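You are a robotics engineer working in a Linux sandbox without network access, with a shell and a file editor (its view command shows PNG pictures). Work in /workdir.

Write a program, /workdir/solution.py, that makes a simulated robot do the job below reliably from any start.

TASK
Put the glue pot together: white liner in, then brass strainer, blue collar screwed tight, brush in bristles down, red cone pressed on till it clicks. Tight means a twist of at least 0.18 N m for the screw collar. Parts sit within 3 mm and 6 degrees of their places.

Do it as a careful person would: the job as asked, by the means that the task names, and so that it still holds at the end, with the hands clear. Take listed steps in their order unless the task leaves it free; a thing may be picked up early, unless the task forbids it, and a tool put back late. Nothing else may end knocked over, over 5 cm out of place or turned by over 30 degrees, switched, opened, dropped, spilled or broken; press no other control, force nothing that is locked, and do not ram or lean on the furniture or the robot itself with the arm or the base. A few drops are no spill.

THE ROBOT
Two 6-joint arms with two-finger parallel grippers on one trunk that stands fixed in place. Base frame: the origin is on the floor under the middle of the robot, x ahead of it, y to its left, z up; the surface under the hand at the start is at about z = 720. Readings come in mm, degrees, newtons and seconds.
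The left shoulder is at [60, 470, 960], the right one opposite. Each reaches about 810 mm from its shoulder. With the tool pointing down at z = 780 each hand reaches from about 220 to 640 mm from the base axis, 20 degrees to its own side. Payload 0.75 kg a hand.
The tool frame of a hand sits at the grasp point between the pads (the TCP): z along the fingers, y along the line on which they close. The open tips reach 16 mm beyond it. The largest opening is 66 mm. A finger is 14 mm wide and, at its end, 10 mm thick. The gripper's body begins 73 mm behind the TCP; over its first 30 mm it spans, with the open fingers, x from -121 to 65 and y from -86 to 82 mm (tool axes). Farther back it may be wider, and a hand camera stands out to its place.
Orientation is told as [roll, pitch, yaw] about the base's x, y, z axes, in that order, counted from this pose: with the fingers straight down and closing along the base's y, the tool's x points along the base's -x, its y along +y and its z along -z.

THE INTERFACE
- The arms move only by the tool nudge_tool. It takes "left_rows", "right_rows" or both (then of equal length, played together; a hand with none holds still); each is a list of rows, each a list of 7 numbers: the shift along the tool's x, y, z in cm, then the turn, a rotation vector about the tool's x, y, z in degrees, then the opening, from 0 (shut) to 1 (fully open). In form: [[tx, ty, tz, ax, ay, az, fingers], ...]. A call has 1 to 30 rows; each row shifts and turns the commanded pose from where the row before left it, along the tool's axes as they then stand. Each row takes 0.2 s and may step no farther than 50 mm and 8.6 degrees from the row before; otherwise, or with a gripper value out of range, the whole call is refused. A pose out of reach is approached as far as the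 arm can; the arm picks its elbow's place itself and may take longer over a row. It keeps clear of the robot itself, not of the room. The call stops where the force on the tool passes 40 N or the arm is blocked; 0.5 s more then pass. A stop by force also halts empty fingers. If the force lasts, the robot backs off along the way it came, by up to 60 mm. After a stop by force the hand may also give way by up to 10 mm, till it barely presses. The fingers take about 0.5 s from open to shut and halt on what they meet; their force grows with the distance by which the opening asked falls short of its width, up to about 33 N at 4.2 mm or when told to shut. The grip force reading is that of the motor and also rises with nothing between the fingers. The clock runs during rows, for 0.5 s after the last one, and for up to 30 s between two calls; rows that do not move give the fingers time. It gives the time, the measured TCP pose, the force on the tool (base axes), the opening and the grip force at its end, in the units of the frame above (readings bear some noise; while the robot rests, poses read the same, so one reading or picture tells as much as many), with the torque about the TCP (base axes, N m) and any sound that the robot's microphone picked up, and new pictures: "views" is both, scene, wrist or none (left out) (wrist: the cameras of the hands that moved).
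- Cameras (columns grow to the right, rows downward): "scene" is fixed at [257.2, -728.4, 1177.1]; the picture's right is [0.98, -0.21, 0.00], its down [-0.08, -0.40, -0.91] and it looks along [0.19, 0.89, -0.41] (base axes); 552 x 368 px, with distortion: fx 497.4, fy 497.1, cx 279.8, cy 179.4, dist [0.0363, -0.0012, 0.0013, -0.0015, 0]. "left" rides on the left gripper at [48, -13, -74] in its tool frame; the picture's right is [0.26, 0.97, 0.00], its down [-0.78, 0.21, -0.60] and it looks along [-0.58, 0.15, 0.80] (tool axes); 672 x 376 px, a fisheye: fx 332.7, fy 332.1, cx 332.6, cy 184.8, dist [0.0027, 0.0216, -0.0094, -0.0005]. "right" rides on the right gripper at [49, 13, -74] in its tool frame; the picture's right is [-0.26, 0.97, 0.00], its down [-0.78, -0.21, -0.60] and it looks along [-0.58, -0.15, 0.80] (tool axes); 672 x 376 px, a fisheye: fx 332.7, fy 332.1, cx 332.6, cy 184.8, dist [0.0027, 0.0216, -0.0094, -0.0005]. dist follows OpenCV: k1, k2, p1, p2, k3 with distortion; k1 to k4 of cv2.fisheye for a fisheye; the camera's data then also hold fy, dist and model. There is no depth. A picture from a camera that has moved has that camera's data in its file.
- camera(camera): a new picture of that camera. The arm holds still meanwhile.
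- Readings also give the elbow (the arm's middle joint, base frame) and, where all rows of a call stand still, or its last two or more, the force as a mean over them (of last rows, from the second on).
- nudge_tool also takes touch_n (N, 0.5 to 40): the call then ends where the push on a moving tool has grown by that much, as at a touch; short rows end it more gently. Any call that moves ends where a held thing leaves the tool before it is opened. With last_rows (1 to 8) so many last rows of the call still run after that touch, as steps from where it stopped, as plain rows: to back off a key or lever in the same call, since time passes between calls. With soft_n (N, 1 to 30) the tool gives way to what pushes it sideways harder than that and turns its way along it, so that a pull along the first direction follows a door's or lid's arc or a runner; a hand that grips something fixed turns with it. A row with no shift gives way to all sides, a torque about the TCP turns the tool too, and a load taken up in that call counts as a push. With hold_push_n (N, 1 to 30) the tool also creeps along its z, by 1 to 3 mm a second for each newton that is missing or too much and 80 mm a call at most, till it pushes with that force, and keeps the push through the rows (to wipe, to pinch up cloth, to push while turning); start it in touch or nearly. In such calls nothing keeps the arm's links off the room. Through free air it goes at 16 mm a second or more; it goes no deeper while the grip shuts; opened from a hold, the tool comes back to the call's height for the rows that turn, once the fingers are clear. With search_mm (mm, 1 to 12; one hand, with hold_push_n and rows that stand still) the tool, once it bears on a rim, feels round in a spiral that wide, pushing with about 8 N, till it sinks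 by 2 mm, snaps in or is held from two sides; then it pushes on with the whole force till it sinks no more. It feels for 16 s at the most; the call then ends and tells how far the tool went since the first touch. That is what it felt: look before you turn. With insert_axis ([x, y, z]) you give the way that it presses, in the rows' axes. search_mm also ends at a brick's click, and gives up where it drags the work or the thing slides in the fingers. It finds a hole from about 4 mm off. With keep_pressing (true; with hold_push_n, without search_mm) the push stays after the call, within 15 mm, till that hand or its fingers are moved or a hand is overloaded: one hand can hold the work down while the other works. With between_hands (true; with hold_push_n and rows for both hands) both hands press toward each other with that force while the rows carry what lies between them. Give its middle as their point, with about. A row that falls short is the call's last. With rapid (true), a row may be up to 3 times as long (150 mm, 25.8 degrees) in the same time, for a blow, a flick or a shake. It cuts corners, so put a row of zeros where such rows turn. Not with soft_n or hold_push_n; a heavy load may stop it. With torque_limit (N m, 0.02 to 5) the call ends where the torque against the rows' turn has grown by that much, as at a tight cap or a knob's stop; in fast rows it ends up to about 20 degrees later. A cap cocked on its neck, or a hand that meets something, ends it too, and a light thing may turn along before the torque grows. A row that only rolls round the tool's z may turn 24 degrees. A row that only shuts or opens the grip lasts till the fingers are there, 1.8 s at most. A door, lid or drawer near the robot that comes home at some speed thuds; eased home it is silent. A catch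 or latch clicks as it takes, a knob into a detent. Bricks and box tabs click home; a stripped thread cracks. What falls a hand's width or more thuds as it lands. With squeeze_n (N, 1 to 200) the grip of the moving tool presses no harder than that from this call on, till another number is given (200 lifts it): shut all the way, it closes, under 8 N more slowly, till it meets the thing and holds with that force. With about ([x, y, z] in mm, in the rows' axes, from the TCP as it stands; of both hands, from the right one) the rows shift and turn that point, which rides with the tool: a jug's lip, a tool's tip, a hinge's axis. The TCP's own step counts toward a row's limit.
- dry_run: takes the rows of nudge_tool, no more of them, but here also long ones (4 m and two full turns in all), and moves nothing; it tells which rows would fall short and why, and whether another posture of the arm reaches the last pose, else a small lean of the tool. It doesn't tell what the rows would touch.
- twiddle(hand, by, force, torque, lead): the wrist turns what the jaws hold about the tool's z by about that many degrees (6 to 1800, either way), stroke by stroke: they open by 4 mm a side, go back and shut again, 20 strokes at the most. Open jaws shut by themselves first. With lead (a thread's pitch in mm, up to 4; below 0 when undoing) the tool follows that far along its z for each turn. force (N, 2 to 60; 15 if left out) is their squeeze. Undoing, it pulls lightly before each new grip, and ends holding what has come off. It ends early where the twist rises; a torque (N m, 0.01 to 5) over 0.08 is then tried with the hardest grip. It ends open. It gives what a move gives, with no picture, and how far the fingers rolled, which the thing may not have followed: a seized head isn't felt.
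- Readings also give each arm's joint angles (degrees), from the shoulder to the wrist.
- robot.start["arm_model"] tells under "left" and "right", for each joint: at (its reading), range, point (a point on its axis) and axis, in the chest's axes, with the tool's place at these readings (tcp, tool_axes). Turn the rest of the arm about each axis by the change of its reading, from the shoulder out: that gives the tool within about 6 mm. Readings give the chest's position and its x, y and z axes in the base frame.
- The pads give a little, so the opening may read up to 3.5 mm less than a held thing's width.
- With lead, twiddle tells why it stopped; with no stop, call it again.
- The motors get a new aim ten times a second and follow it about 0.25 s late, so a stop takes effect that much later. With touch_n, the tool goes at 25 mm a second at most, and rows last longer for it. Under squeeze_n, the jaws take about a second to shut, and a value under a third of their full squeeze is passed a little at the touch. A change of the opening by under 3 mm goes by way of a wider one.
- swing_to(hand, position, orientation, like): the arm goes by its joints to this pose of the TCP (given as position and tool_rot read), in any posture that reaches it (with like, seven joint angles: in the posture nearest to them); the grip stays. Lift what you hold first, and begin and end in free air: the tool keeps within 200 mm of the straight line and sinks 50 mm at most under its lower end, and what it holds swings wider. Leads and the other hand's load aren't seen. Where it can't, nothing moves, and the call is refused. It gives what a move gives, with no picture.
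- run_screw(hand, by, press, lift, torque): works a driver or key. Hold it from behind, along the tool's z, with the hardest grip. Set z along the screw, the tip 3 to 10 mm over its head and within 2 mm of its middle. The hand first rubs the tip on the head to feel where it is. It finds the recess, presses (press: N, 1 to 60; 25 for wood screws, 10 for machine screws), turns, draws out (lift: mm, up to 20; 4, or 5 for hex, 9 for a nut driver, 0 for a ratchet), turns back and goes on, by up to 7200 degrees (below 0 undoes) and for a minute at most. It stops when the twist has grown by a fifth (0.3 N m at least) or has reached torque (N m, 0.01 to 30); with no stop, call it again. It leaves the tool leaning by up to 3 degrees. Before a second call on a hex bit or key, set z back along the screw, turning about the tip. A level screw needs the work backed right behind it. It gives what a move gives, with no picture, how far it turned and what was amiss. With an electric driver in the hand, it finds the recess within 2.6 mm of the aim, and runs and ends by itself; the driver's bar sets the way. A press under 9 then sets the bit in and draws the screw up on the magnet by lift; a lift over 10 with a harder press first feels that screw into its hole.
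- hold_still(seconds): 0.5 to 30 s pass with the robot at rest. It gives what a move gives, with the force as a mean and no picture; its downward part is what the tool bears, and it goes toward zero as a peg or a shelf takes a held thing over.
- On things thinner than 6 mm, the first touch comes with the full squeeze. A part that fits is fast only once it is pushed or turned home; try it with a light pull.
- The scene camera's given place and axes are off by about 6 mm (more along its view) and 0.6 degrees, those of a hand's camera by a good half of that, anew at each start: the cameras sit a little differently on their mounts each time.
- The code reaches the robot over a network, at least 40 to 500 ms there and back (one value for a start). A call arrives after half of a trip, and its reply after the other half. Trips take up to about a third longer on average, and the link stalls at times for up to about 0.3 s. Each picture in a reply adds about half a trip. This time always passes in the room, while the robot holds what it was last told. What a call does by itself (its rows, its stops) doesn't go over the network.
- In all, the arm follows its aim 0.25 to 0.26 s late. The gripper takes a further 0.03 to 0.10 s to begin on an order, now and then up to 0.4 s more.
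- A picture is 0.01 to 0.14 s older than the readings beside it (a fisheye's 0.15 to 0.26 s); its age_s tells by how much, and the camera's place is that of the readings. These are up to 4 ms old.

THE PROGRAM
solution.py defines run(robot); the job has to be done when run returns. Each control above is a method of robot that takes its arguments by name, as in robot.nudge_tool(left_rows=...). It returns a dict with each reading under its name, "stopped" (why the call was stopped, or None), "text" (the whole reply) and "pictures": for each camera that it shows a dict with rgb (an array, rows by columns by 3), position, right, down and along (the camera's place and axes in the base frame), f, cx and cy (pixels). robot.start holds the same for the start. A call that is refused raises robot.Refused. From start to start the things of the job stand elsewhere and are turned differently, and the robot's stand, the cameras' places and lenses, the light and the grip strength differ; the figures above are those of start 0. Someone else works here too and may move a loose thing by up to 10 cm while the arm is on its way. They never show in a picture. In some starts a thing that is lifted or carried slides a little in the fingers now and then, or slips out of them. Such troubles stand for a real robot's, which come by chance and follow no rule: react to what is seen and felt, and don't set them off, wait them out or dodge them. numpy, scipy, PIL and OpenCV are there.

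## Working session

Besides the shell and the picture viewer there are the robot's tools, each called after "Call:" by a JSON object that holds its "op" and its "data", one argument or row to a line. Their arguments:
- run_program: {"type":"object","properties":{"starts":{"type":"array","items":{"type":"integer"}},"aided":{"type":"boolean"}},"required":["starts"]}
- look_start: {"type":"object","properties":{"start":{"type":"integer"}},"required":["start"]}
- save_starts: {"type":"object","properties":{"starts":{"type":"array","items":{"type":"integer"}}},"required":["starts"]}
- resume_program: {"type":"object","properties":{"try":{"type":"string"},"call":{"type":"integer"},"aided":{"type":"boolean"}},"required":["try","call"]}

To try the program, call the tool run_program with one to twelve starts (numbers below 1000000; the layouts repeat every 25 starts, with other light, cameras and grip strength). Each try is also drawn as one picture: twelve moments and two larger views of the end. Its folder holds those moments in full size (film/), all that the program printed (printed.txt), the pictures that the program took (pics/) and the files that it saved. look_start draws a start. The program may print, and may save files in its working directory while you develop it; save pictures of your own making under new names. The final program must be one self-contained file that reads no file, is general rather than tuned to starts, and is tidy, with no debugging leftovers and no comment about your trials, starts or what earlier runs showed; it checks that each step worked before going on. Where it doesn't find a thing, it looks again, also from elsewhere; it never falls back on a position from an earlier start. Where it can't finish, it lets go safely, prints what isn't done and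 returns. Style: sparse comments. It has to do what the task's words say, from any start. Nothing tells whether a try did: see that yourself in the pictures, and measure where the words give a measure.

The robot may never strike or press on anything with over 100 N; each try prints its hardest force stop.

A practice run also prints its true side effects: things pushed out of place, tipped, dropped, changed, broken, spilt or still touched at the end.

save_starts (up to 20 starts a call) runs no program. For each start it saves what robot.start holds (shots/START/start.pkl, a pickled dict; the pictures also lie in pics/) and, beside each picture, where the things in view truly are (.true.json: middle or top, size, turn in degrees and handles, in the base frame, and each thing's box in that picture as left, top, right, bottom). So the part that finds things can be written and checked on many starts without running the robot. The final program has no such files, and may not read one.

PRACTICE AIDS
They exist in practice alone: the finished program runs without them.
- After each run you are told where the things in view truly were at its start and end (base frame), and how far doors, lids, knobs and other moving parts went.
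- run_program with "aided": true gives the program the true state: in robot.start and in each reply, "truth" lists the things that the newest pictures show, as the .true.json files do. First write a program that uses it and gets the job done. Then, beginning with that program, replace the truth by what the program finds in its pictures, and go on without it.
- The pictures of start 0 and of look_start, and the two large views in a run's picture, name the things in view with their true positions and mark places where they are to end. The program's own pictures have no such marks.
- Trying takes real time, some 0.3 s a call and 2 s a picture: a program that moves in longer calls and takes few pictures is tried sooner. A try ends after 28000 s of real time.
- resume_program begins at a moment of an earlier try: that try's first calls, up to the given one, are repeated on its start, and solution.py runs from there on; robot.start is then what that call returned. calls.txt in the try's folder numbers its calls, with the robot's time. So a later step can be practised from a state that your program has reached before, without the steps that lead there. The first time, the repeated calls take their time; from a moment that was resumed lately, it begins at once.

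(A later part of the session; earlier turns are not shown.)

Call:
{"op": "run_program", "data": {
  "starts": [135,136,137,138,139,140,141,142,143,144,145,146],
  "aided": true
}}

```text
start 135: the program ran to its end; ended at 530 s after 178 calls; force stops 0; side effects: none; picture: runs/042_start135/film.png
truly, at the start (base frame, mm): glue pot middle [415.0, 55.0, 759.0], turned -2.0 degrees; liner middle [417.0, 226.0, 755.0], turned 117.0 degrees; strainer middle [521.0, 180.0, 755.0], turned 134.0 degrees; pot brush middle [554.0, -132.0, 777.0], turned 132.0 degrees; screw collar middle [446.0, -150.0, 740.0], turned -42.0 degrees; cone cap middle [386.0, -61.0, 748.0], turned 29.0 degrees; brush holder middle [542.0, 40.0, 749.0], turned -90.0 degrees; gluer switch middle [632.0, 305.0, 831.0], turned to -45.0 degrees (shut -45.0, open 45.0); belt switch middle [632.0, 362.0, 831.0], turned to -45.0 degrees (shut -45.0, open 45.0)
truly, at the end (base frame, mm): glue pot middle [415.0, 54.0, 759.0], turned -2.0 degrees; screw collar middle [415.0, 54.0, 810.0], turned -72.0 degrees; cone cap middle [415.0, 54.0, 849.0], turned -2.0 degrees; belt switch middle [632.0, 362.0, 831.0], turned to -45.0 degrees (shut -45.0, open 45.0); belt speed dial middle [632.0, 419.0, 831.0], turned to -45.0 degrees (shut -45.0, open 45.0); gluer switch middle [632.0, 305.0, 831.0], turned to -45.0 degrees (shut -45.0, open 45.0); heater switch middle [632.0, 476.0, 831.0], turned to -45.0 degrees (shut -45.0, open 45.0); temperature dial middle [632.0, 533.0, 831.0], turned to 0.0 degrees (shut -45.0, open 45.0)
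truly, parts that move: gluer switch turns from -45 (shut) to 45 (open) degrees: -45 at the start, -45 to -45 on the way, -45 at the end; belt switch turns from -45 (shut) to 45 (open) degrees: -45 at the start, -45 to -45 on the way, -45 at the end; belt speed dial turns from -45 (shut) to 45 (open) degrees: -45 at the start, -45 to -45 on the way, -45 at the end; heater switch turns from -45 (shut) to 45 (open) degrees: -45 at the start, -45 to -45 on the way, -45 at the end; temperature dial turns from -45 (shut) to 45 (open) degrees: 0 at the start, 0 to 0 on the way, 0 at the end; glue roller turns from 0 (shut) to 360 (open) degrees: 0 at the start, 0 to 0 on the way, 0 at the end
The glue pot is put together.
real 792 cpu 113 calls 178

start 136: the program ran to its end; ended at 576 s after 179 calls; force stops 0; side effects: none; picture: runs/042_start136/film.png
truly, at the start (base frame, mm): glue pot middle [379.0, -77.0, 759.0], turned -100.0 degrees; liner middle [459.0, 164.0, 755.0], turned 119.0 degrees; strainer middle [453.0, 51.0, 755.0], turned 101.0 degrees; pot brush middle [503.0, -78.0, 785.0], turned 73.0 degrees; screw collar middle [384.0, -217.0, 740.0], turned -94.0 degrees; cone cap middle [506.0, -253.0, 748.0], turned 42.0 degrees; brush holder middle [498.0, -56.0, 749.0], turned -99.0 degrees; gluer switch middle [632.0, 205.0, 831.0], turned to -45.0 degrees (shut -45.0, open 45.0); belt switch middle [632.0, 262.0, 831.0], turned to -45.0 degrees (shut -45.0, open 45.0); belt speed dial middle [632.0, 319.0, 831.0], turned to -45.0 degrees (shut -45.0, open 45.0)
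truly, at the end (base frame, mm): glue pot middle [380.0, -77.0, 759.0], turned -101.0 degrees; screw collar middle [380.0, -77.0, 810.0], turned -102.0 degrees; cone cap middle [380.0, -77.0, 849.0], turned 64.0 degrees; heater switch middle [632.0, 376.0, 831.0], turned to -45.0 degrees (shut -45.0, open 45.0); belt speed dial middle [632.0, 319.0, 831.0], turned to -45.0 degrees (shut -45.0, open 45.0); temperature dial middle [632.0, 433.0, 831.0], turned to 0.0 degrees (shut -45.0, open 45.0); belt switch middle [632.0, 262.0, 831.0], turned to -45.0 degrees (shut -45.0, open 45.0); gluer switch middle [632.0, 205.0, 831.0], turned to -45.0 degrees (shut -45.0, open 45.0); brush holder middle [499.0, -55.0, 749.0], turned -99.0 degrees
truly, parts that move: gluer switch turns from -45 (shut) to 45 (open) degrees: -45 at the start, -45 to -45 on the way, -45 at the end; belt switch turns from -45 (shut) to 45 (open) degrees: -45 at the start, -45 to -45 on the way, -45 at the end; belt speed dial turns from -45 (shut) to 45 (open) degrees: -45 at the start, -45 to -45 on the way, -45 at the end; heater switch turns from -45 (shut) to 45 (open) degrees: -45 at the start, -45 to -45 on the way, -45 at the end; temperature dial turns from -45 (shut) to 45 (open) degrees: 0 at the start, 0 to 0 on the way, 0 at the end
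With the liner: the liner has moved.
The glue pot is put together.
real 856 cpu 117 calls 179

start 137: the program ran to its end; ended at 738 s after 237 calls; force stops 0; side effects: none; picture: runs/042_start137/film.png
truly, at the start (base frame, mm): glue pot middle [467.0, -6.0, 759.0], turned -106.0 degrees; liner middle [481.0, 158.0, 755.0], turned -24.0 degrees; strainer middle [583.0, 196.0, 755.0], turned 139.0 degrees; pot brush middle [600.0, -32.0, 777.0], turned 35.0 degrees; screw collar middle [472.0, -217.0, 740.0], turned 86.0 degrees; cone cap middle [581.0, -179.0, 748.0], turned -62.0 degrees; brush holder middle [605.0, 8.0, 749.0], turned -95.0 degrees; gluer switch middle [682.0, 255.0, 831.0], turned to -45.0 degrees (shut -45.0, open 45.0); belt switch middle [682.0, 312.0, 831.0], turned to -45.0 degrees (shut -45.0, open 45.0)
truly, at the end (base frame, mm): glue pot middle [444.0, -24.0, 759.0], turned -110.0 degrees; screw collar middle [444.0, -24.0, 810.0], turned 95.0 degrees; cone cap middle [444.0, -24.0, 849.0], turned -43.0 degrees; belt speed dial middle [682.0, 369.0, 831.0], turned to -45.0 degrees (shut -45.0, open 45.0); heater switch middle [682.0, 426.0, 831.0], turned to -45.0 degrees (shut -45.0, open 45.0); belt switch middle [682.0, 312.0, 831.0], turned to -45.0 degrees (shut -45.0, open 45.0); temperature dial middle [682.0, 483.0, 831.0], turned to 0.0 degrees (shut -45.0, open 45.0); gluer switch middle [682.0, 255.0, 831.0], turned to -45.0 degrees (shut -45.0, open 45.0)
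truly, parts that move: gluer switch turns from -45 (shut) to 45 (open) degrees: -45 at the start, -45 to -45 on the way, -45 at the end; belt switch turns from -45 (shut) to 45 (open) degrees: -45 at the start, -45 to -45 on the way, -45 at the end; belt speed dial turns from -45 (shut) to 45 (open) degrees: -45 at the start, -45 to -45 on the way, -45 at the end; heater switch turns from -45 (shut) to 45 (open) degrees: -45 at the start, -45 to -45 on the way, -45 at the end; temperature dial turns from -45 (shut) to 45 (open) degrees: 0 at the start, 0 to 0 on the way, 0 at the end
With the strainer: stopped in row 6 (left hand): the held thing left the tool; the commanded pose is now the measured one.
The glue pot is put together.
real 1079 cpu 205 calls 237

start 138: the program ran to its end; ended at 565 s after 196 calls; force stops 0; side effects: none; picture: runs/042_start138/film.png
truly, at the start (base frame, mm): glue pot middle [476.0, 47.0, 759.0], turned -94.0 degrees; liner middle [436.0, 242.0, 755.0], turned -155.0 degrees; strainer middle [584.0, 164.0, 755.0], turned -106.0 degrees; pot brush middle [472.0, 155.0, 777.0], turned 0.0 degrees; screw collar middle [431.0, -171.0, 740.0], turned -91.0 degrees; cone cap middle [586.0, -199.0, 748.0], turned -96.0 degrees; brush holder middle [592.0, 40.0, 749.0], turned -90.0 degrees; gluer switch middle [682.0, 305.0, 831.0], turned to -45.0 degrees (shut -45.0, open 45.0)
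truly, at the end (base frame, mm): glue pot middle [470.0, 49.0, 759.0], turned -92.0 degrees; screw collar middle [470.0, 49.0, 810.0], turned 43.0 degrees; cone cap middle [470.0, 49.0, 849.0], turned -33.0 degrees; belt switch middle [682.0, 362.0, 831.0], turned to -45.0 degrees (shut -45.0, open 45.0); belt speed dial middle [682.0, 419.0, 831.0], turned to -45.0 degrees (shut -45.0, open 45.0); gluer switch middle [682.0, 305.0, 831.0], turned to -45.0 degrees (shut -45.0, open 45.0); heater switch middle [682.0, 476.0, 831.0], turned to -45.0 degrees (shut -45.0, open 45.0); temperature dial middle [682.0, 533.0, 831.0], turned to 0.0 degrees (shut -45.0, open 45.0)
truly, parts that move: gluer switch turns from -45 (shut) to 45 (open) degrees: -45 at the start, -45 to -45 on the way, -45 at the end; belt switch turns from -45 (shut) to 45 (open) degrees: -45 at the start, -45 to -45 on the way, -45 at the end; belt speed dial turns from -45 (shut) to 45 (open) degrees: -45 at the start, -45 to -45 on the way, -45 at the end; heater switch turns from -45 (shut) to 45 (open) degrees: -45 at the start, -45 to -45 on the way, -45 at the end; temperature dial turns from -45 (shut) to 45 (open) degrees: 0 at the start, 0 to 0 on the way, 0 at the end
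The glue pot is put together.
real 800 cpu 102 calls 196

start 139: the program ran to its end; ended at 534 s after 182 calls; force stops 0; side effects: none; picture: runs/042_start139/film.png
truly, at the start (base frame, mm): glue pot middle [361.0, 79.0, 759.0], turned -171.0 degrees; liner middle [486.0, 218.0, 755.0], turned 165.0 degrees; strainer middle [478.0, 133.0, 755.0], turned 102.0 degrees; pot brush middle [367.0, 210.0, 777.0], turned -137.0 degrees; screw collar middle [357.0, -144.0, 740.0], turned -137.0 degrees; cone cap middle [436.0, -58.0, 748.0], turned 162.0 degrees; brush holder middle [492.0, 40.0, 749.0], turned -90.0 degrees; gluer switch middle [582.0, 305.0, 831.0], turned to -45.0 degrees (shut -45.0, open 45.0); belt switch middle [582.0, 362.0, 831.0], turned to -45.0 degrees (shut -45.0, open 45.0); belt speed dial middle [582.0, 419.0, 831.0], turned to -45.0 degrees (shut -45.0, open 45.0)
truly, at the end (base frame, mm): glue pot middle [362.0, 78.0, 759.0], turned -172.0 degrees; screw collar middle [362.0, 78.0, 810.0], turned -100.0 degrees; cone cap middle [362.0, 78.0, 849.0], turned 159.0 degrees; belt switch middle [582.0, 362.0, 831.0], turned to -45.0 degrees (shut -45.0, open 45.0); belt speed dial middle [582.0, 419.0, 831.0], turned to -45.0 degrees (shut -45.0, open 45.0); gluer switch middle [582.0, 305.0, 831.0], turned to -45.0 degrees (shut -45.0, open 45.0); heater switch middle [582.0, 476.0, 831.0], turned to -45.0 degrees (shut -45.0, open 45.0); temperature dial middle [582.0, 533.0, 831.0], turned to 0.0 degrees (shut -45.0, open 45.0); brush holder middle [492.0, 40.0, 749.0], turned -90.0 degrees
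truly, parts that move: gluer switch turns from -45 (shut) to 45 (open) degrees: -45 at the start, -45 to -45 on the way, -45 at the end; belt switch turns from -45 (shut) to 45 (open) degrees: -45 at the start, -45 to -45 on the way, -45 at the end; belt speed dial turns from -45 (shut) to 45 (open) degrees: -45 at the start, -45 to -45 on the way, -45 at the end; heater switch turns from -45 (shut) to 45 (open) degrees: -45 at the start, -45 to -45 on the way, -45 at the end; temperature dial turns from -45 (shut) to 45 (open) degrees: 0 at the start, 0 to 0 on the way, 0 at the end
With the liner: the liner has moved.
The glue pot is put together.
real 821 cpu 115 calls 182

start 140: the program ran to its end; ended at 579 s after 197 calls; force stops 0; side effects: none; picture: runs/042_start140/film.png
truly, at the start (base frame, mm): glue pot middle [448.0, -17.0, 759.0], turned -88.0 degrees; liner middle [590.0, 127.0, 755.0], turned -74.0 degrees; strainer middle [438.0, 125.0, 755.0], turned 103.0 degrees; pot brush middle [476.0, -227.0, 777.0], turned -162.0 degrees; screw collar middle [417.0, -144.0, 740.0], turned -99.0 degrees; cone cap middle [600.0, -196.0, 748.0], turned 180.0 degrees; gluer switch middle [682.0, 255.0, 831.0], turned to -45.0 degrees (shut -45.0, open 45.0); brush holder middle [592.0, -10.0, 749.0], turned -90.0 degrees; belt switch middle [682.0, 312.0, 831.0], turned to -45.0 degrees (shut -45.0, open 45.0); belt speed dial middle [682.0, 369.0, 831.0], turned to -45.0 degrees (shut -45.0, open 45.0); size 41 right insole middle [851.0, -413.0, 754.0]; size 41 right insole middle [857.0, -397.0, 753.0]
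truly, at the end (base frame, mm): glue pot middle [438.0, -25.0, 759.0], turned -89.0 degrees; screw collar middle [438.0, -25.0, 810.0], turned 41.0 degrees; cone cap middle [438.0, -25.0, 849.0], turned -159.0 degrees; belt speed dial middle [682.0, 369.0, 831.0], turned to -45.0 degrees (shut -45.0, open 45.0); heater switch middle [682.0, 426.0, 831.0], turned to -45.0 degrees (shut -45.0, open 45.0); belt switch middle [682.0, 312.0, 831.0], turned to -45.0 degrees (shut -45.0, open 45.0); temperature dial middle [682.0, 483.0, 831.0], turned to 0.0 degrees (shut -45.0, open 45.0); gluer switch middle [682.0, 255.0, 831.0], turned to -45.0 degrees (shut -45.0, open 45.0)
truly, parts that move: gluer switch turns from -45 (shut) to 45 (open) degrees: -45 at the start, -45 to -45 on the way, -45 at the end; belt switch turns from -45 (shut) to 45 (open) degrees: -45 at the start, -45 to -45 on the way, -45 at the end; belt speed dial turns from -45 (shut) to 45 (open) degrees: -45 at the start, -45 to -45 on the way, -45 at the end; heater switch turns from -45 (shut) to 45 (open) degrees: -45 at the start, -45 to -45 on the way, -45 at the end; temperature dial turns from -45 (shut) to 45 (open) degrees: 0 at the start, 0 to 0 on the way, 0 at the end
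The glue pot is put together.
real 865 cpu 124 calls 197

start 141: the program ran to its end; ended at 613 s after 206 calls; force stops 0; side effects: none; picture: runs/042_start141/film.png
truly, at the start (base frame, mm): glue pot middle [478.0, 52.0, 759.0], turned -86.0 degrees; liner middle [503.0, 260.0, 755.0], turned -13.0 degrees; strainer middle [584.0, -108.0, 755.0], turned -2.0 degrees; pot brush middle [595.0, 178.0, 777.0], turned 124.0 degrees; screw collar middle [393.0, -68.0, 740.0], turned -121.0 degrees; cone cap middle [518.0, -180.0, 748.0], turned -10.0 degrees; gluer switch middle [682.0, 305.0, 831.0], turned to -45.0 degrees (shut -45.0, open 45.0); brush holder middle [592.0, 40.0, 749.0], turned -90.0 degrees; belt switch middle [682.0, 362.0, 831.0], turned to -45.0 degrees (shut -45.0, open 45.0); belt speed dial middle [682.0, 419.0, 831.0], turned to -45.0 degrees (shut -45.0, open 45.0)
truly, at the end (base frame, mm): glue pot middle [470.0, 57.0, 759.0], turned -85.0 degrees; screw collar middle [470.0, 57.0, 810.0], turned -126.0 degrees; cone cap middle [470.0, 57.0, 849.0], turned 95.0 degrees; belt switch middle [682.0, 362.0, 831.0], turned to -45.0 degrees (shut -45.0, open 45.0); belt speed dial middle [682.0, 419.0, 831.0], turned to -45.0 degrees (shut -45.0, open 45.0); gluer switch middle [682.0, 305.0, 831.0], turned to -45.0 degrees (shut -45.0, open 45.0); heater switch middle [682.0, 476.0, 831.0], turned to -45.0 degrees (shut -45.0, open 45.0); temperature dial middle [682.0, 533.0, 831.0], turned to 0.0 degrees (shut -45.0, open 45.0)
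truly, parts that move: gluer switch turns from -45 (shut) to 45 (open) degrees: -45 at the start, -45 to -45 on the way, -45 at the end; belt switch turns from -45 (shut) to 45 (open) degrees: -45 at the start, -45 to -45 on the way, -45 at the end; belt speed dial turns from -45 (shut) to 45 (open) degrees: -45 at the start, -45 to -45 on the way, -45 at the end; heater switch turns from -45 (shut) to 45 (open) degrees: -45 at the start, -45 to -45 on the way, -45 at the end; temperature dial turns from -45 (shut) to 45 (open) degrees: 0 at the start, 0 to 0 on the way, 0 at the end
The glue pot is put together.
real 857 cpu 117 calls 206

start 142: the program ran to its end; ended at 554 s after 179 calls; force stops 0; side effects: none; picture: runs/042_start142/film.png
truly, at the start (base frame, mm): glue pot middle [404.0, 51.0, 759.0], turned 147.0 degrees; liner middle [541.0, 159.0, 755.0], turned 2.0 degrees; strainer middle [479.0, 231.0, 755.0], turned 173.0 degrees; pot brush middle [483.0, -95.0, 777.0], turned 174.0 degrees; screw collar middle [378.0, -185.0, 740.0], turned 40.0 degrees; cone cap middle [529.0, -167.0, 748.0], turned 60.0 degrees; brush holder middle [542.0, 40.0, 749.0], turned -90.0 degrees; gluer switch middle [632.0, 305.0, 831.0], turned to -45.0 degrees (shut -45.0, open 45.0); belt switch middle [632.0, 362.0, 831.0], turned to -45.0 degrees (shut -45.0, open 45.0); belt speed dial middle [632.0, 419.0, 831.0], turned to -45.0 degrees (shut -45.0, open 45.0); heater switch middle [632.0, 476.0, 831.0], turned to -45.0 degrees (shut -45.0, open 45.0)
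truly, at the end (base frame, mm): glue pot middle [405.0, 50.0, 759.0], turned 147.0 degrees; screw collar middle [405.0, 50.0, 810.0], turned -107.0 degrees; cone cap middle [405.0, 50.0, 849.0], turned 91.0 degrees; belt switch middle [632.0, 362.0, 831.0], turned to -45.0 degrees (shut -45.0, open 45.0); belt speed dial middle [632.0, 419.0, 831.0], turned to -45.0 degrees (shut -45.0, open 45.0); gluer switch middle [632.0, 305.0, 831.0], turned to -45.0 degrees (shut -45.0, open 45.0); heater switch middle [632.0, 476.0, 831.0], turned to -45.0 degrees (shut -45.0, open 45.0); temperature dial middle [632.0, 533.0, 831.0], turned to 0.0 degrees (shut -45.0, open 45.0)
truly, parts that move: gluer switch turns from -45 (shut) to 45 (open) degrees: -45 at the start, -45 to -45 on the way, -45 at the end; belt switch turns from -45 (shut) to 45 (open) degrees: -45 at the start, -45 to -45 on the way, -45 at the end; belt speed dial turns from -45 (shut) to 45 (open) degrees: -45 at the start, -45 to -45 on the way, -45 at the end; heater switch turns from -45 (shut) to 45 (open) degrees: -45 at the start, -45 to -45 on the way, -45 at the end; temperature dial turns from -45 (shut) to 45 (open) degrees: 0 at the start, 0 to 0 on the way, 0 at the end
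The glue pot is put together.
real 795 cpu 104 calls 179

start 143: the program ran to its end; ended at 580 s after 202 calls; force stops 0; side effects: none; picture: runs/042_start143/film.png
truly, at the start (base frame, mm): glue pot middle [544.0, -97.0, 759.0], turned -109.0 degrees; liner middle [530.0, 134.0, 755.0], turned -128.0 degrees; strainer middle [410.0, 9.0, 755.0], turned -63.0 degrees; pot brush middle [353.0, 91.0, 777.0], turned 51.0 degrees; screw collar middle [433.0, 181.0, 740.0], turned 146.0 degrees; cone cap middle [413.0, -143.0, 748.0], turned -103.0 degrees; brush holder middle [542.0, 40.0, 749.0], turned -90.0 degrees; gluer switch middle [632.0, 305.0, 831.0], turned to -45.0 degrees (shut -45.0, open 45.0); belt switch middle [632.0, 362.0, 831.0], turned to -45.0 degrees (shut -45.0, open 45.0); belt speed dial middle [632.0, 419.0, 831.0], turned to -45.0 degrees (shut -45.0, open 45.0); heater switch middle [632.0, 476.0, 831.0], turned to -45.0 degrees (shut -45.0, open 45.0)
truly, at the end (base frame, mm): glue pot middle [519.0, -121.0, 759.0], turned -109.0 degrees; screw collar middle [519.0, -121.0, 810.0], turned 129.0 degrees; cone cap middle [519.0, -121.0, 849.0], turned -112.0 degrees; belt switch middle [632.0, 362.0, 831.0], turned to -45.0 degrees (shut -45.0, open 45.0); belt speed dial middle [632.0, 419.0, 831.0], turned to -45.0 degrees (shut -45.0, open 45.0); gluer switch middle [632.0, 305.0, 831.0], turned to -45.0 degrees (shut -45.0, open 45.0); heater switch middle [632.0, 476.0, 831.0], turned to -45.0 degrees (shut -45.0, open 45.0); temperature dial middle [632.0, 533.0, 831.0], turned to 0.0 degrees (shut -45.0, open 45.0)
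truly, parts that move: gluer switch turns from -45 (shut) to 45 (open) degrees: -45 at the start, -45 to -45 on the way, -45 at the end; belt switch turns from -45 (shut) to 45 (open) degrees: -45 at the start, -45 to -45 on the way, -45 at the end; belt speed dial turns from -45 (shut) to 45 (open) degrees: -45 at the start, -45 to -45 on the way, -45 at the end; heater switch turns from -45 (shut) to 45 (open) degrees: -45 at the start, -45 to -45 on the way, -45 at the end; temperature dial turns from -45 (shut) to 45 (open) degrees: 0 at the start, 0 to 0 on the way, 0 at the end
The glue pot is put together.
real 830 cpu 112 calls 202

start 144: the program ran to its end; ended at 798 s after 215 calls; force stops 0; side effects: gp cone on the floor; picture: runs/042_start144/film.png
truly, at the start (base frame, mm): glue pot middle [497.0, -56.0, 759.0], turned -83.0 degrees; liner middle [491.0, 95.0, 755.0], turned -174.0 degrees; strainer middle [537.0, 187.0, 755.0], turned 119.0 degrees; pot brush middle [641.0, -119.0, 777.0], turned -94.0 degrees; screw collar middle [522.0, -190.0, 740.0], turned -61.0 degrees; cone cap middle [630.0, -266.0, 748.0], turned -70.0 degrees; gluer switch middle [732.0, 205.0, 831.0], turned to -45.0 degrees (shut -45.0, open 45.0); brush holder middle [642.0, -60.0, 749.0], turned -90.0 degrees
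truly, at the end (base frame, mm): glue pot middle [485.0, -65.0, 759.0], turned -85.0 degrees; pot brush middle [484.0, -65.0, 809.0], turned -81.0 degrees; screw collar middle [485.0, -65.0, 810.0], turned -88.0 degrees; heater switch middle [732.0, 376.0, 831.0], turned to -45.0 degrees (shut -45.0, open 45.0); belt speed dial middle [732.0, 319.0, 831.0], turned to -45.0 degrees (shut -45.0, open 45.0); temperature dial middle [732.0, 433.0, 831.0], turned to 0.0 degrees (shut -45.0, open 45.0); belt switch middle [732.0, 262.0, 831.0], turned to -45.0 degrees (shut -45.0, open 45.0); gluer switch middle [732.0, 205.0, 831.0], turned to -45.0 degrees (shut -45.0, open 45.0)
truly, parts that move: gluer switch turns from -45 (shut) to 45 (open) degrees: -45 at the start, -45 to -45 on the way, -45 at the end; belt switch turns from -45 (shut) to 45 (open) degrees: -45 at the start, -45 to -45 on the way, -45 at the end; belt speed dial turns from -45 (shut) to 45 (open) degrees: -45 at the start, -45 to -45 on the way, -45 at the end; heater switch turns from -45 (shut) to 45 (open) degrees: -45 at the start, -45 to -45 on the way, -45 at the end; temperature dial turns from -45 (shut) to 45 (open) degrees: 0 at the start, 0 to 0 on the way, 0 at the end
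With the liner: the liner has moved.
With the cone: stopped in row 6 (right hand): the held thing left the tool; the commanded pose is now the measured one.
Giving up: the cone is nowhere to be seen.
Not done: cone.
real 1061 cpu 207 calls 215

start 145: the program ran to its end; ended at 495 s after 169 calls; force stops 0; side effects: none; picture: runs/042_start145/film.png
truly, at the start (base frame, mm): glue pot middle [370.0, 140.0, 759.0], turned -90.0 degrees; liner middle [377.0, 294.0, 755.0], turned 59.0 degrees; strainer middle [367.0, 379.0, 755.0], turned 37.0 degrees; pot brush middle [351.0, -74.0, 777.0], turned -73.0 degrees; screw collar middle [328.0, 19.0, 740.0], turned -18.0 degrees; cone cap middle [498.0, -3.0, 748.0], turned -39.0 degrees; belt switch middle [582.0, 462.0, 831.0], turned to -45.0 degrees (shut -45.0, open 45.0); gluer switch middle [582.0, 405.0, 831.0], turned to -45.0 degrees (shut -45.0, open 45.0); belt speed dial middle [582.0, 519.0, 831.0], turned to -45.0 degrees (shut -45.0, open 45.0); heater switch middle [582.0, 576.0, 831.0], turned to -45.0 degrees (shut -45.0, open 45.0); brush holder middle [492.0, 140.0, 749.0], turned -90.0 degrees; temperature dial middle [582.0, 633.0, 831.0], turned to 0.0 degrees (shut -45.0, open 45.0)
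truly, at the end (base frame, mm): glue pot middle [370.0, 139.0, 759.0], turned -90.0 degrees; screw collar middle [370.0, 139.0, 810.0], turned 44.0 degrees; cone cap middle [370.0, 139.0, 849.0], turned -36.0 degrees; belt switch middle [582.0, 462.0, 831.0], turned to -45.0 degrees (shut -45.0, open 45.0); gluer switch middle [582.0, 405.0, 831.0], turned to -45.0 degrees (shut -45.0, open 45.0); belt speed dial middle [582.0, 519.0, 831.0], turned to -45.0 degrees (shut -45.0, open 45.0); heater switch middle [582.0, 576.0, 831.0], turned to -45.0 degrees (shut -45.0, open 45.0); brush holder middle [492.0, 140.0, 749.0], turned -90.0 degrees
truly, parts that move: belt switch turns from -45 (shut) to 45 (open) degrees: -45 at the start, -45 to -45 on the way, -45 at the end; gluer switch turns from -45 (shut) to 45 (open) degrees: -45 at the start, -45 to -45 on the way, -45 at the end; belt speed dial turns from -45 (shut) to 45 (open) degrees: -45 at the start, -45 to -45 on the way, -45 at the end; heater switch turns from -45 (shut) to 45 (open) degrees: -45 at the start, -45 to -45 on the way, -45 at the end; temperature dial turns from -45 (shut) to 45 (open) degrees: 0 at the start, 0 to 0 on the way, 0 at the end
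With the liner: the liner has moved.
The glue pot is put together.
real 764 cpu 109 calls 169

start 146: the program ran to its end; ended at 590 s after 184 calls; force stops 0; side effects: none; picture: runs/042_start146/film.png
truly, at the start (base frame, mm): glue pot middle [424.0, 27.0, 759.0], turned -89.0 degrees; liner middle [481.0, 216.0, 755.0], turned 94.0 degrees; strainer middle [366.0, 173.0, 755.0], turned -37.0 degrees; pot brush middle [528.0, -188.0, 777.0], turned 155.0 degrees; screw collar middle [395.0, -172.0, 740.0], turned -162.0 degrees; cone cap middle [538.0, 95.0, 748.0], turned -110.0 degrees; brush holder middle [542.0, -10.0, 749.0], turned -90.0 degrees; gluer switch middle [632.0, 255.0, 831.0], turned to -45.0 degrees (shut -45.0, open 45.0); belt switch middle [632.0, 312.0, 831.0], turned to -45.0 degrees (shut -45.0, open 45.0); belt speed dial middle [632.0, 369.0, 831.0], turned to -45.0 degrees (shut -45.0, open 45.0); temperature dial middle [632.0, 483.0, 831.0], turned to 0.0 degrees (shut -45.0, open 45.0)
truly, at the end (base frame, mm): glue pot middle [425.0, 26.0, 759.0], turned -90.0 degrees; screw collar middle [425.0, 26.0, 810.0], turned -160.0 degrees; cone cap middle [425.0, 26.0, 849.0], turned -160.0 degrees; belt speed dial middle [632.0, 369.0, 831.0], turned to -45.0 degrees (shut -45.0, open 45.0); belt switch middle [632.0, 312.0, 831.0], turned to -45.0 degrees (shut -45.0, open 45.0); heater switch middle [632.0, 426.0, 831.0], turned to -45.0 degrees (shut -45.0, open 45.0); gluer switch middle [632.0, 255.0, 831.0], turned to -45.0 degrees (shut -45.0, open 45.0); temperature dial middle [632.0, 483.0, 831.0], turned to 0.0 degrees (shut -45.0, open 45.0)
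truly, parts that move: gluer switch turns from -45 (shut) to 45 (open) degrees: -45 at the start, -45 to -45 on the way, -45 at the end; belt switch turns from -45 (shut) to 45 (open) degrees: -45 at the start, -45 to -45 on the way, -45 at the end; belt speed dial turns from -45 (shut) to 45 (open) degrees: -45 at the start, -45 to -45 on the way, -45 at the end; temperature dial turns from -45 (shut) to 45 (open) degrees: 0 at the start, 0 to 0 on the way, 0 at the end; heater switch turns from -45 (shut) to 45 (open) degrees: -45 at the start, -45 to -45 on the way, -45 at the end
The glue pot is put together.
real 828 cpu 108 calls 184
```

```bash
cd /workdir; python dev/sm.py 042; grep -n "STEP pick cone" runs/042_start144/debug.txt; awk '/PLAN cone/{f=1} f' runs/042_start144/debug.txt | cut -c1-260 | head -70
```

```text
start135 179 strokes 4 Tz [0.1, 0.25, 0.4] F 19 search 0 uns 0 heard ['snap'] off {} ['push_home cone']
start136 180 strokes 4 Tz [-0.05, 0.21, 0.41] F 19 search 0 uns 0 heard ['snap'] off {} ['push_home cone', 'pick linerx2']
start137 238 strokes 4 Tz [0.32, 0.36, 0.4] F 23 search 0 uns 0 heard ['snap'] off {} ['find strainer', 'slide_pot', 'push_home cone', 'pick brushx2', 'insert brushx2', 'pick strainerx2']
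start138 197 strokes 4 Tz [0.11, 0.31, 0.42] F 21 search 0 uns 0 heard ['snap'] off {} ['slide_pot', 'push_home cone']
start139 183 strokes 4 Tz [0.35, 0.34, 0.44] F 19 search 0 uns 0 heard ['snap'] off {} ['push_home cone', 'pick linerx2']
start140 198 strokes 4 Tz [0.07, 0.23, 0.44] F 22 search 0 uns 0 heard ['snap'] off {'pot brush': (2, 0, 0)} ['slide_pot', 'push_home cone']
start141 207 strokes 4 Tz [0.24, 0.34, 0.4] F 21 search 0 uns 0 heard ['snap'] off {} ['slide_pot', 'push_home cone']
start142 180 strokes 4 Tz [0.14, 0.3, 0.43] F 22 search 0 uns 0 heard ['snap'] off {'pot brush': (2, 0, 0)} ['push_home cone']
start143 203 strokes 4 Tz [0.31, 0.31, 0.41] F 23 search 0 uns 0 heard ['snap'] off {} ['slide_pot', 'push_home cone']
start144 216 strokes 4 Tz [0.35, 0.38, 0.42] F 21 search 0 uns 0 heard ['thud'] off {'cone cap': (760, -831, 101)} ['slide_pot', 'find cone', 'pick linerx2']
start145 170 strokes 4 Tz [0.21, 0.3, 0.43] F 15 search 0 uns 0 heard ['snap'] off {} ['pick linerx2']
start146 185 strokes 4 Tz [0.36, 0.38, 0.4] F 19 search 0 uns 0 heard ['snap'] off {'pot brush': (2, 0, 0)} ['push_home cone']
319:STEP pick cone right
PLAN cone right grasp (15, None) cost 22 heading 20
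STEP pick cone right
#159 t531.8 nudge r n20  p[ 605.2 -274.8  822.4] F[2.  0.9 2.6] Tz0.01 op62.4/0.0 
    see #160 r:con(160,0.95,1.2) r:hol(41,0.96,2.3)
        pot?[480.8 -67.5 719.6][ 0.1 -0.1] T[4.2 2.6 0.9]t0y-85 | bru?[480.2 -67.4 751. ][-0.  -0.1] at[-0.6  0.1 31.5] T[3.9 2.5 1.2]t0y-81 | con*[ 624.4 -268.4  718.9][-0.1 -0. ] T[5.6 2.4 1.1]t0y-70
#161 t536.6 nudge r n12  p[ 628.2 -268.6  800.5] F[-3.2 -1.4  1.8] Tz0.01 op62.4/0.1 
    miss [2.6 2.8 0.6]
#162 t539.3 nudge r n9  p[ 631.3 -268.2  805. ] F[-1.9 -0.9  1.7] Tz0.02 op62.4/0.1 
    miss [1.2 1.6 0.6]
    see #163 r:con(161,0.93,1.1) r:hol(51,0.94,2.5)
        pot?[480.8 -67.5 719.5][ 0.1 -0.1] T[4.1 2.6 1. ]t0y-85 | bru?[480.2 -67.4 751. ][-0.1 -0.1] at[-0.6  0.1 31.5] T[3.8 2.5 1.3]t0y-81 | con*[ 624.5 -268.4  718.8][-0.1 -0. ] T[5.5 2.4 1.2]t0y-70
    miss [0.8 0.2 0.6]
#164 t544.1 nudge r n12  p[ 632.8 -266.   748.3] F[-10.   -4.1   2.9] Tz0.03 op62.4/0.1 
    see #165 r:con(301,0.89,1.8)
        pot?[480.8 -67.5 719.6][ 0.1 -0.1] T[4.2 2.6 0.9]t0y-85 | bru?[480.2 -67.5 751. ][-0.  -0.1] at[-0.6  0.1 31.5] T[3.9 2.5 1.2]t0y-81 | con*[ 624.3 -268.4  718.9][-0.1 -0. ] T[5.7 2.4 1.1]t0y-70
    miss [3.  2.2 0.3]
    miss [3.  2.2 0.3]
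#166 t547.0 nudge r n2  p[ 633.5 -265.4  748.3] F[-9.3 -3.2  3.1] Tz0.0 op40.5/33.1 
#167 t549.1 nudge r n6  p[ 630.4 -265.1  772.2] F[11.6  4.5 -4.5] Tz-0.02 op40.5/32.5 
    see #168 r:con(298,0.85,1.6)
        pot?[480.7 -67.5 719.5][ 0.1 -0.1] T[4.2 2.6 1. ]t0y-85 | bru?[480.2 -67.5 751. ][-0.  -0.1] at[-0.6  0.1 31.5] T[3.9 2.6 1.2]t0y-81 | con*[ 621.  -267.2  743.6][-0.5  0.5] in[10.7 -0.2 23.1][-14.5   0.9 -55.4] T[5.2 2.9 1.4]t1y-70
  STATE 168
STEP insert cone right
#169 t556.5 nudge r n23  p[494.5 -58.8 925.6] F[ 0.1 -0.3  2.2] Tz0.0 op39.4/33.5 
    see #170 r:con(307,0.76,13.8) r:col(37,0.70,2.5) r:bru(47,0.86,1.7) r:hol(29,0.92,1.5) l:con(31,0.77,0.9) l:pot(129,0.76,1.0) l:col(76,0.94,0.9) l:bru(42,0.92,2.0) l:hol(75,0.76,1.1)
        pot*[480.8 -67.6 719.5][ 0.1 -0.1] T[4.2 2.7 1. ]t0y-85 | bru*[480.5 -67.5 750.9][-0.2 -0.1] at[-0.3  0.1 31.4] T[3.8 2.6 1.4]t0y-81 | con*[485.  -67.7 895.8][4.  2.4] in[15.3 -0.1 22.4][-19.1  -0.5 -54. ] pot[  4.2  -0.1 176.3] T[4.  2.6 1.3]t6y-59
#171 t560.7 nudge r n12  p[494.  -61.5 930.7] F[-9.4 -8.1 -1.8] Tz-0.01 op0.0/22.3 ['stopped in row 6 (right hand): the held thing left the tool; the commanded pose is now the measured one']
With the cone: stopped in row 6 (right hand): the held thing left the tool; the commanded pose is now the measured one.
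#172 t567.0 nudge r n25  p[494.6 -60.9 931.1] F[-5.8 -5.7 -0.3] Tz0.02 op65.5/0.1 ['heard: thud, thud']
STEP find cone
    see #173 l:pot(130,0.76,1.0) l:col(76,0.93,0.9) l:bru(42,0.92,2.1) l:hol(75,0.76,1.1) r:col(52,0.87,2.5) r:bru(41,0.61,1.6) r:hol(153,0.90,0.6) s:pot(137,0.93,1.3) s:col(82,0.89,1.3) s:bru(43,0.95,1.9) s:hol(92,0.90,1.2)
        pot*[480.7 -67.6 719.5][ 0.1 -0.1] T[4.3 2.6 1. ]t0y-85 | bru*[480.3 -67.5 750.9][-0.2 -0. ] at[-0.5  0.1 31.4] T[3.9 2.5 1.3]t0y-81
#174 t582.2 nudge r n9  p[ 473.1 -130.5  956.4] F[ 6.4  4.3 -1.7] Tz-0.03 op65.5/0.1 
    see #175 r:pot(166,0.84,1.5) r:col(178,0.81,2.0) r:bru(60,0.79,1.0) r:hol(134,0.89,0.9) s:pot(138,0.89,0.8) s:col(81,0.91,1.0) s:bru(43,0.96,1.8) s:hol(92,0.90,1.1)
        pot*[480.7 -67.5 719.5][ 0.1 -0.1] T[4.2 2.6 1. ]t0y-85 | bru*[480.3 -67.6 750.9][-0.2 -0. ] at[-0.5 -0.  31.4] T[4.  2.6 1.3]t0y-81
#176 t594.2 nudge r n20  p[ 313.5 -148.3  949.2] F[ 4.8  5.5 -1.2] Tz0.0 op65.5/0.0 
    see #177 r:pot(194,0.88,1.2) r:col(154,0.85,1.7) r:bru(68,0.87,2.4) r:hol(103,0.88,0.5) s:pot(135,0.93,1.4) s:col(81,0.90,1.1) s:bru(43,0.95,1.8) s:hol(92,0.91,1.0)
        pot*[480.8 -67.4 719.5][ 0.1 -0.1] T[4.2 2.5 1. ]t0y-85 | bru*[480.3 -67.5 750.9][-0.3 -0.1] at[-0.5 -0.  31.4] T[4.  2.5 1.3]t0y-81
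#178 t606.7 nudge r n20  p[ 363.7 -362.9  994.1] F[6.8 0.4 1.1] Tz0.09 op65.5/0.0 
#179 t613.7 nudge l n30  p[475.6 137.  942.8] F[-9.6  9.4 -3.6] Tz0.0 op65.8/0.0 
    see #180 l:pot(71,0.78,0.7) l:hol(119,0.81,1.0) s:pot(138,0.88,0.9) s:col(81,0.92,1.0) s:bru(43,0.97,1.9) s:hol(92,0.93,1.0)
        pot*[480.8 -67.5 719.6][ 0.1 -0.1] T[4.2 2.5 0.9]t0y-85 | bru*[480.3 -67.5 751. ][-0.3 -0.1] at[-0.5  0.  31.4] T[3.9 2.6 1.2]t0y-81
#181 t625.6 nudge l n30  p[362.7 372.2 989.2] F[ 8.2 -0.1  2.8] Tz-0.07 op65.8/0.0 
#182 t630.0 nudge r n17  p[ 462.9 -273.2  955.1] F[-7.5 -3.4 -2.1] Tz0.0 op65.5/0.2 
    see #183 r:pot(117,0.85,1.7) r:hol(59,0.88,1.3) s:pot(139,0.88,0.6) s:col(82,0.91,0.9) s:bru(43,0.96,1.8) s:hol(92,0.92,1.2)
        pot*[480.7 -67.4 719.6][ 0.1 -0.1] T[4.2 2.5 0.9]t0y-85 | bru*[480.3 -67.4 751. ][-0.3 -0.1] at[-0.5  0.  31.4] T[4.  2.6 1.2]t0y-81
#184 t640.7 nudge r n17  p[ 364.  -364.3  991.8] F[7.9 0.6 1.3] Tz0.1 op65.5/0.1 
#185 t646.1 nudge l n22  p[320.1 148.5 950.6] F[-4.7  7.3 -2. ] Tz-0.03 op65.8/0.0 
    see #186 l:pot(183,0.76,1.6) l:col(120,0.84,1.9) l:bru(54,0.93,1.8) l:hol(93,0.82,1.4) s:pot(137,0.90,0.7) s:col(82,0.92,0.9) s:bru(43,0.97,1.8) s:hol(92,0.93,1.1)
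        pot*[480.7 -67.4 719.5][ 0.  -0.1] T[4.2 2.4 1. ]t0y-85 | bru*[480.3 -67.4 750.9][-0.3 -0.1] at[-0.5  0.  31.4] T[4.  2.5 1.3]t0y-81
#187 t658.8 nudge l n22  p[360.7 372.  987. ] F[ 7.4 -1.   2.3] Tz-0.04 op65.8/0.0 
#188 t662.5 nudge r n14  p[ 299.8 -285.7  953.9] F[-0.1  0.5  2.8] Tz0.02 op65.5/0.1 
    see #189 r:pot(143,0.85,1.3) r:col(116,0.89,1.8) r:bru(53,0.80,2.1) r:hol(91,0.81,1.4) s:pot(136,0.92,1.0) s:col(82,0.91,0.9) s:bru(43,0.96,1.8) s:hol(92,0.92,1.1)
        pot*[480.8 -67.4 719.5][ 0.  -0.1] T[4.1 2.4 1. ]t0y-85 | bru*[480.4 -67.3 750.9][-0.3 -0.2] at[-0.4  0.1 31.4] T[3.9 2.5 1.4]t0y-81
#190 t673.1 nudge r n14  p[ 367.  -364.1  995. ] F[ 1.   0.  -3.3] Tz-0.01 op65.5/0.0 
#191 t677.6 nudge l n18  p[462.4 281.1 951.1] F[-8.8  4.6 -1.7] Tz-0.01 op65.8/0.0 
    see #192 l:pot(75,0.71,1.5) s:pot(138,0.88,0.7) s:col(82,0.92,0.8) s:bru(43,0.97,1.8) s:hol(92,0.94,0.8)
        pot*[480.9 -67.4 719.6][ 0.  -0.1] T[4.1 2.4 0.9]t0y-85 | bru*[480.4 -67.3 750.9][-0.3 -0.2] at[-0.4  0.1 31.4] T[3.9 2.5 1.3]t0y-81
#193 t687.5 nudge l n17  p[302.  293.5 949.8] F[ 6.1 -3.5  0.1] Tz-0.02 op65.8/0.1 
    see #194 l:pot(41,0.67,0.6) l:hol(80,0.84,0.7) s:pot(138,0.88,0.7) s:col(82,0.91,0.8) s:bru(43,0.96,1.7) s:hol(92,0.92,1.0)
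        pot*[480.9 -67.4 719.6][ 0.  -0.1] T[4.1 2.4 0.9]t0y-85 | bru*[480.5 -67.3 750.9][-0.3 -0.2] at[-0.4  0.1 31.4] T[3.9 2.5 1.3]t0y-81
#195 t697.3 nudge l n16  p[363.  373.  991.1] F[ 3.8 -0.6 -1.8] Tz-0.1 op65.8/0.1 
#196 t701.4 nudge r n16  p[ 452.1 -406.6  949.2] F[-7.3  0.6 -1.3] Tz-0.02 op65.5/0.1 
    see #197 r:pot(145,0.90,1.3) s:pot(138,0.89,0.8) s:col(82,0.90,0.8) s:bru(43,0.96,1.8) s:hol(92,0.92,0.9)
        pot*[480.9 -67.3 719.6][ 0.  -0.1] T[4.1 2.4 0.9]t0y-85 | bru*[480.4 -67.2 750.9][-0.3 -0.2] at[-0.4  0.1 31.4] T[3.9 2.5 1.3]t0y-81
#198 t711.6 nudge r n17  p[ 285.4 -412.8  949.4] F[ 5.8  0.3 -0.3] Tz0.02 op65.5/0.2 
    see #199 s:pot(138,0.89,0.7) s:col(82,0.89,0.9) s:bru(43,0.96,1.8) s:hol(92,0.92,0.9)
        pot*[480.9 -67.3 719.6][ 0.  -0.1] T[4.1 2.4 0.9]t0y-85 | bru*[480.4 -67.2 750.9][-0.3 -0.3] at[-0.4  0.2 31.4] T[3.9 2.5 1.3]t0y-81
#200 t721.6 nudge r n16  p[ 364.4 -364.3  998.9] F[-7.3  0.2 -1.9] Tz0.06 op65.5/0.0 
#201 t726.1 nudge l n18  p[451.2 415.2 945. ] F[-7.   2.1 -2.3] Tz0.01 op65.8/0.0 
```

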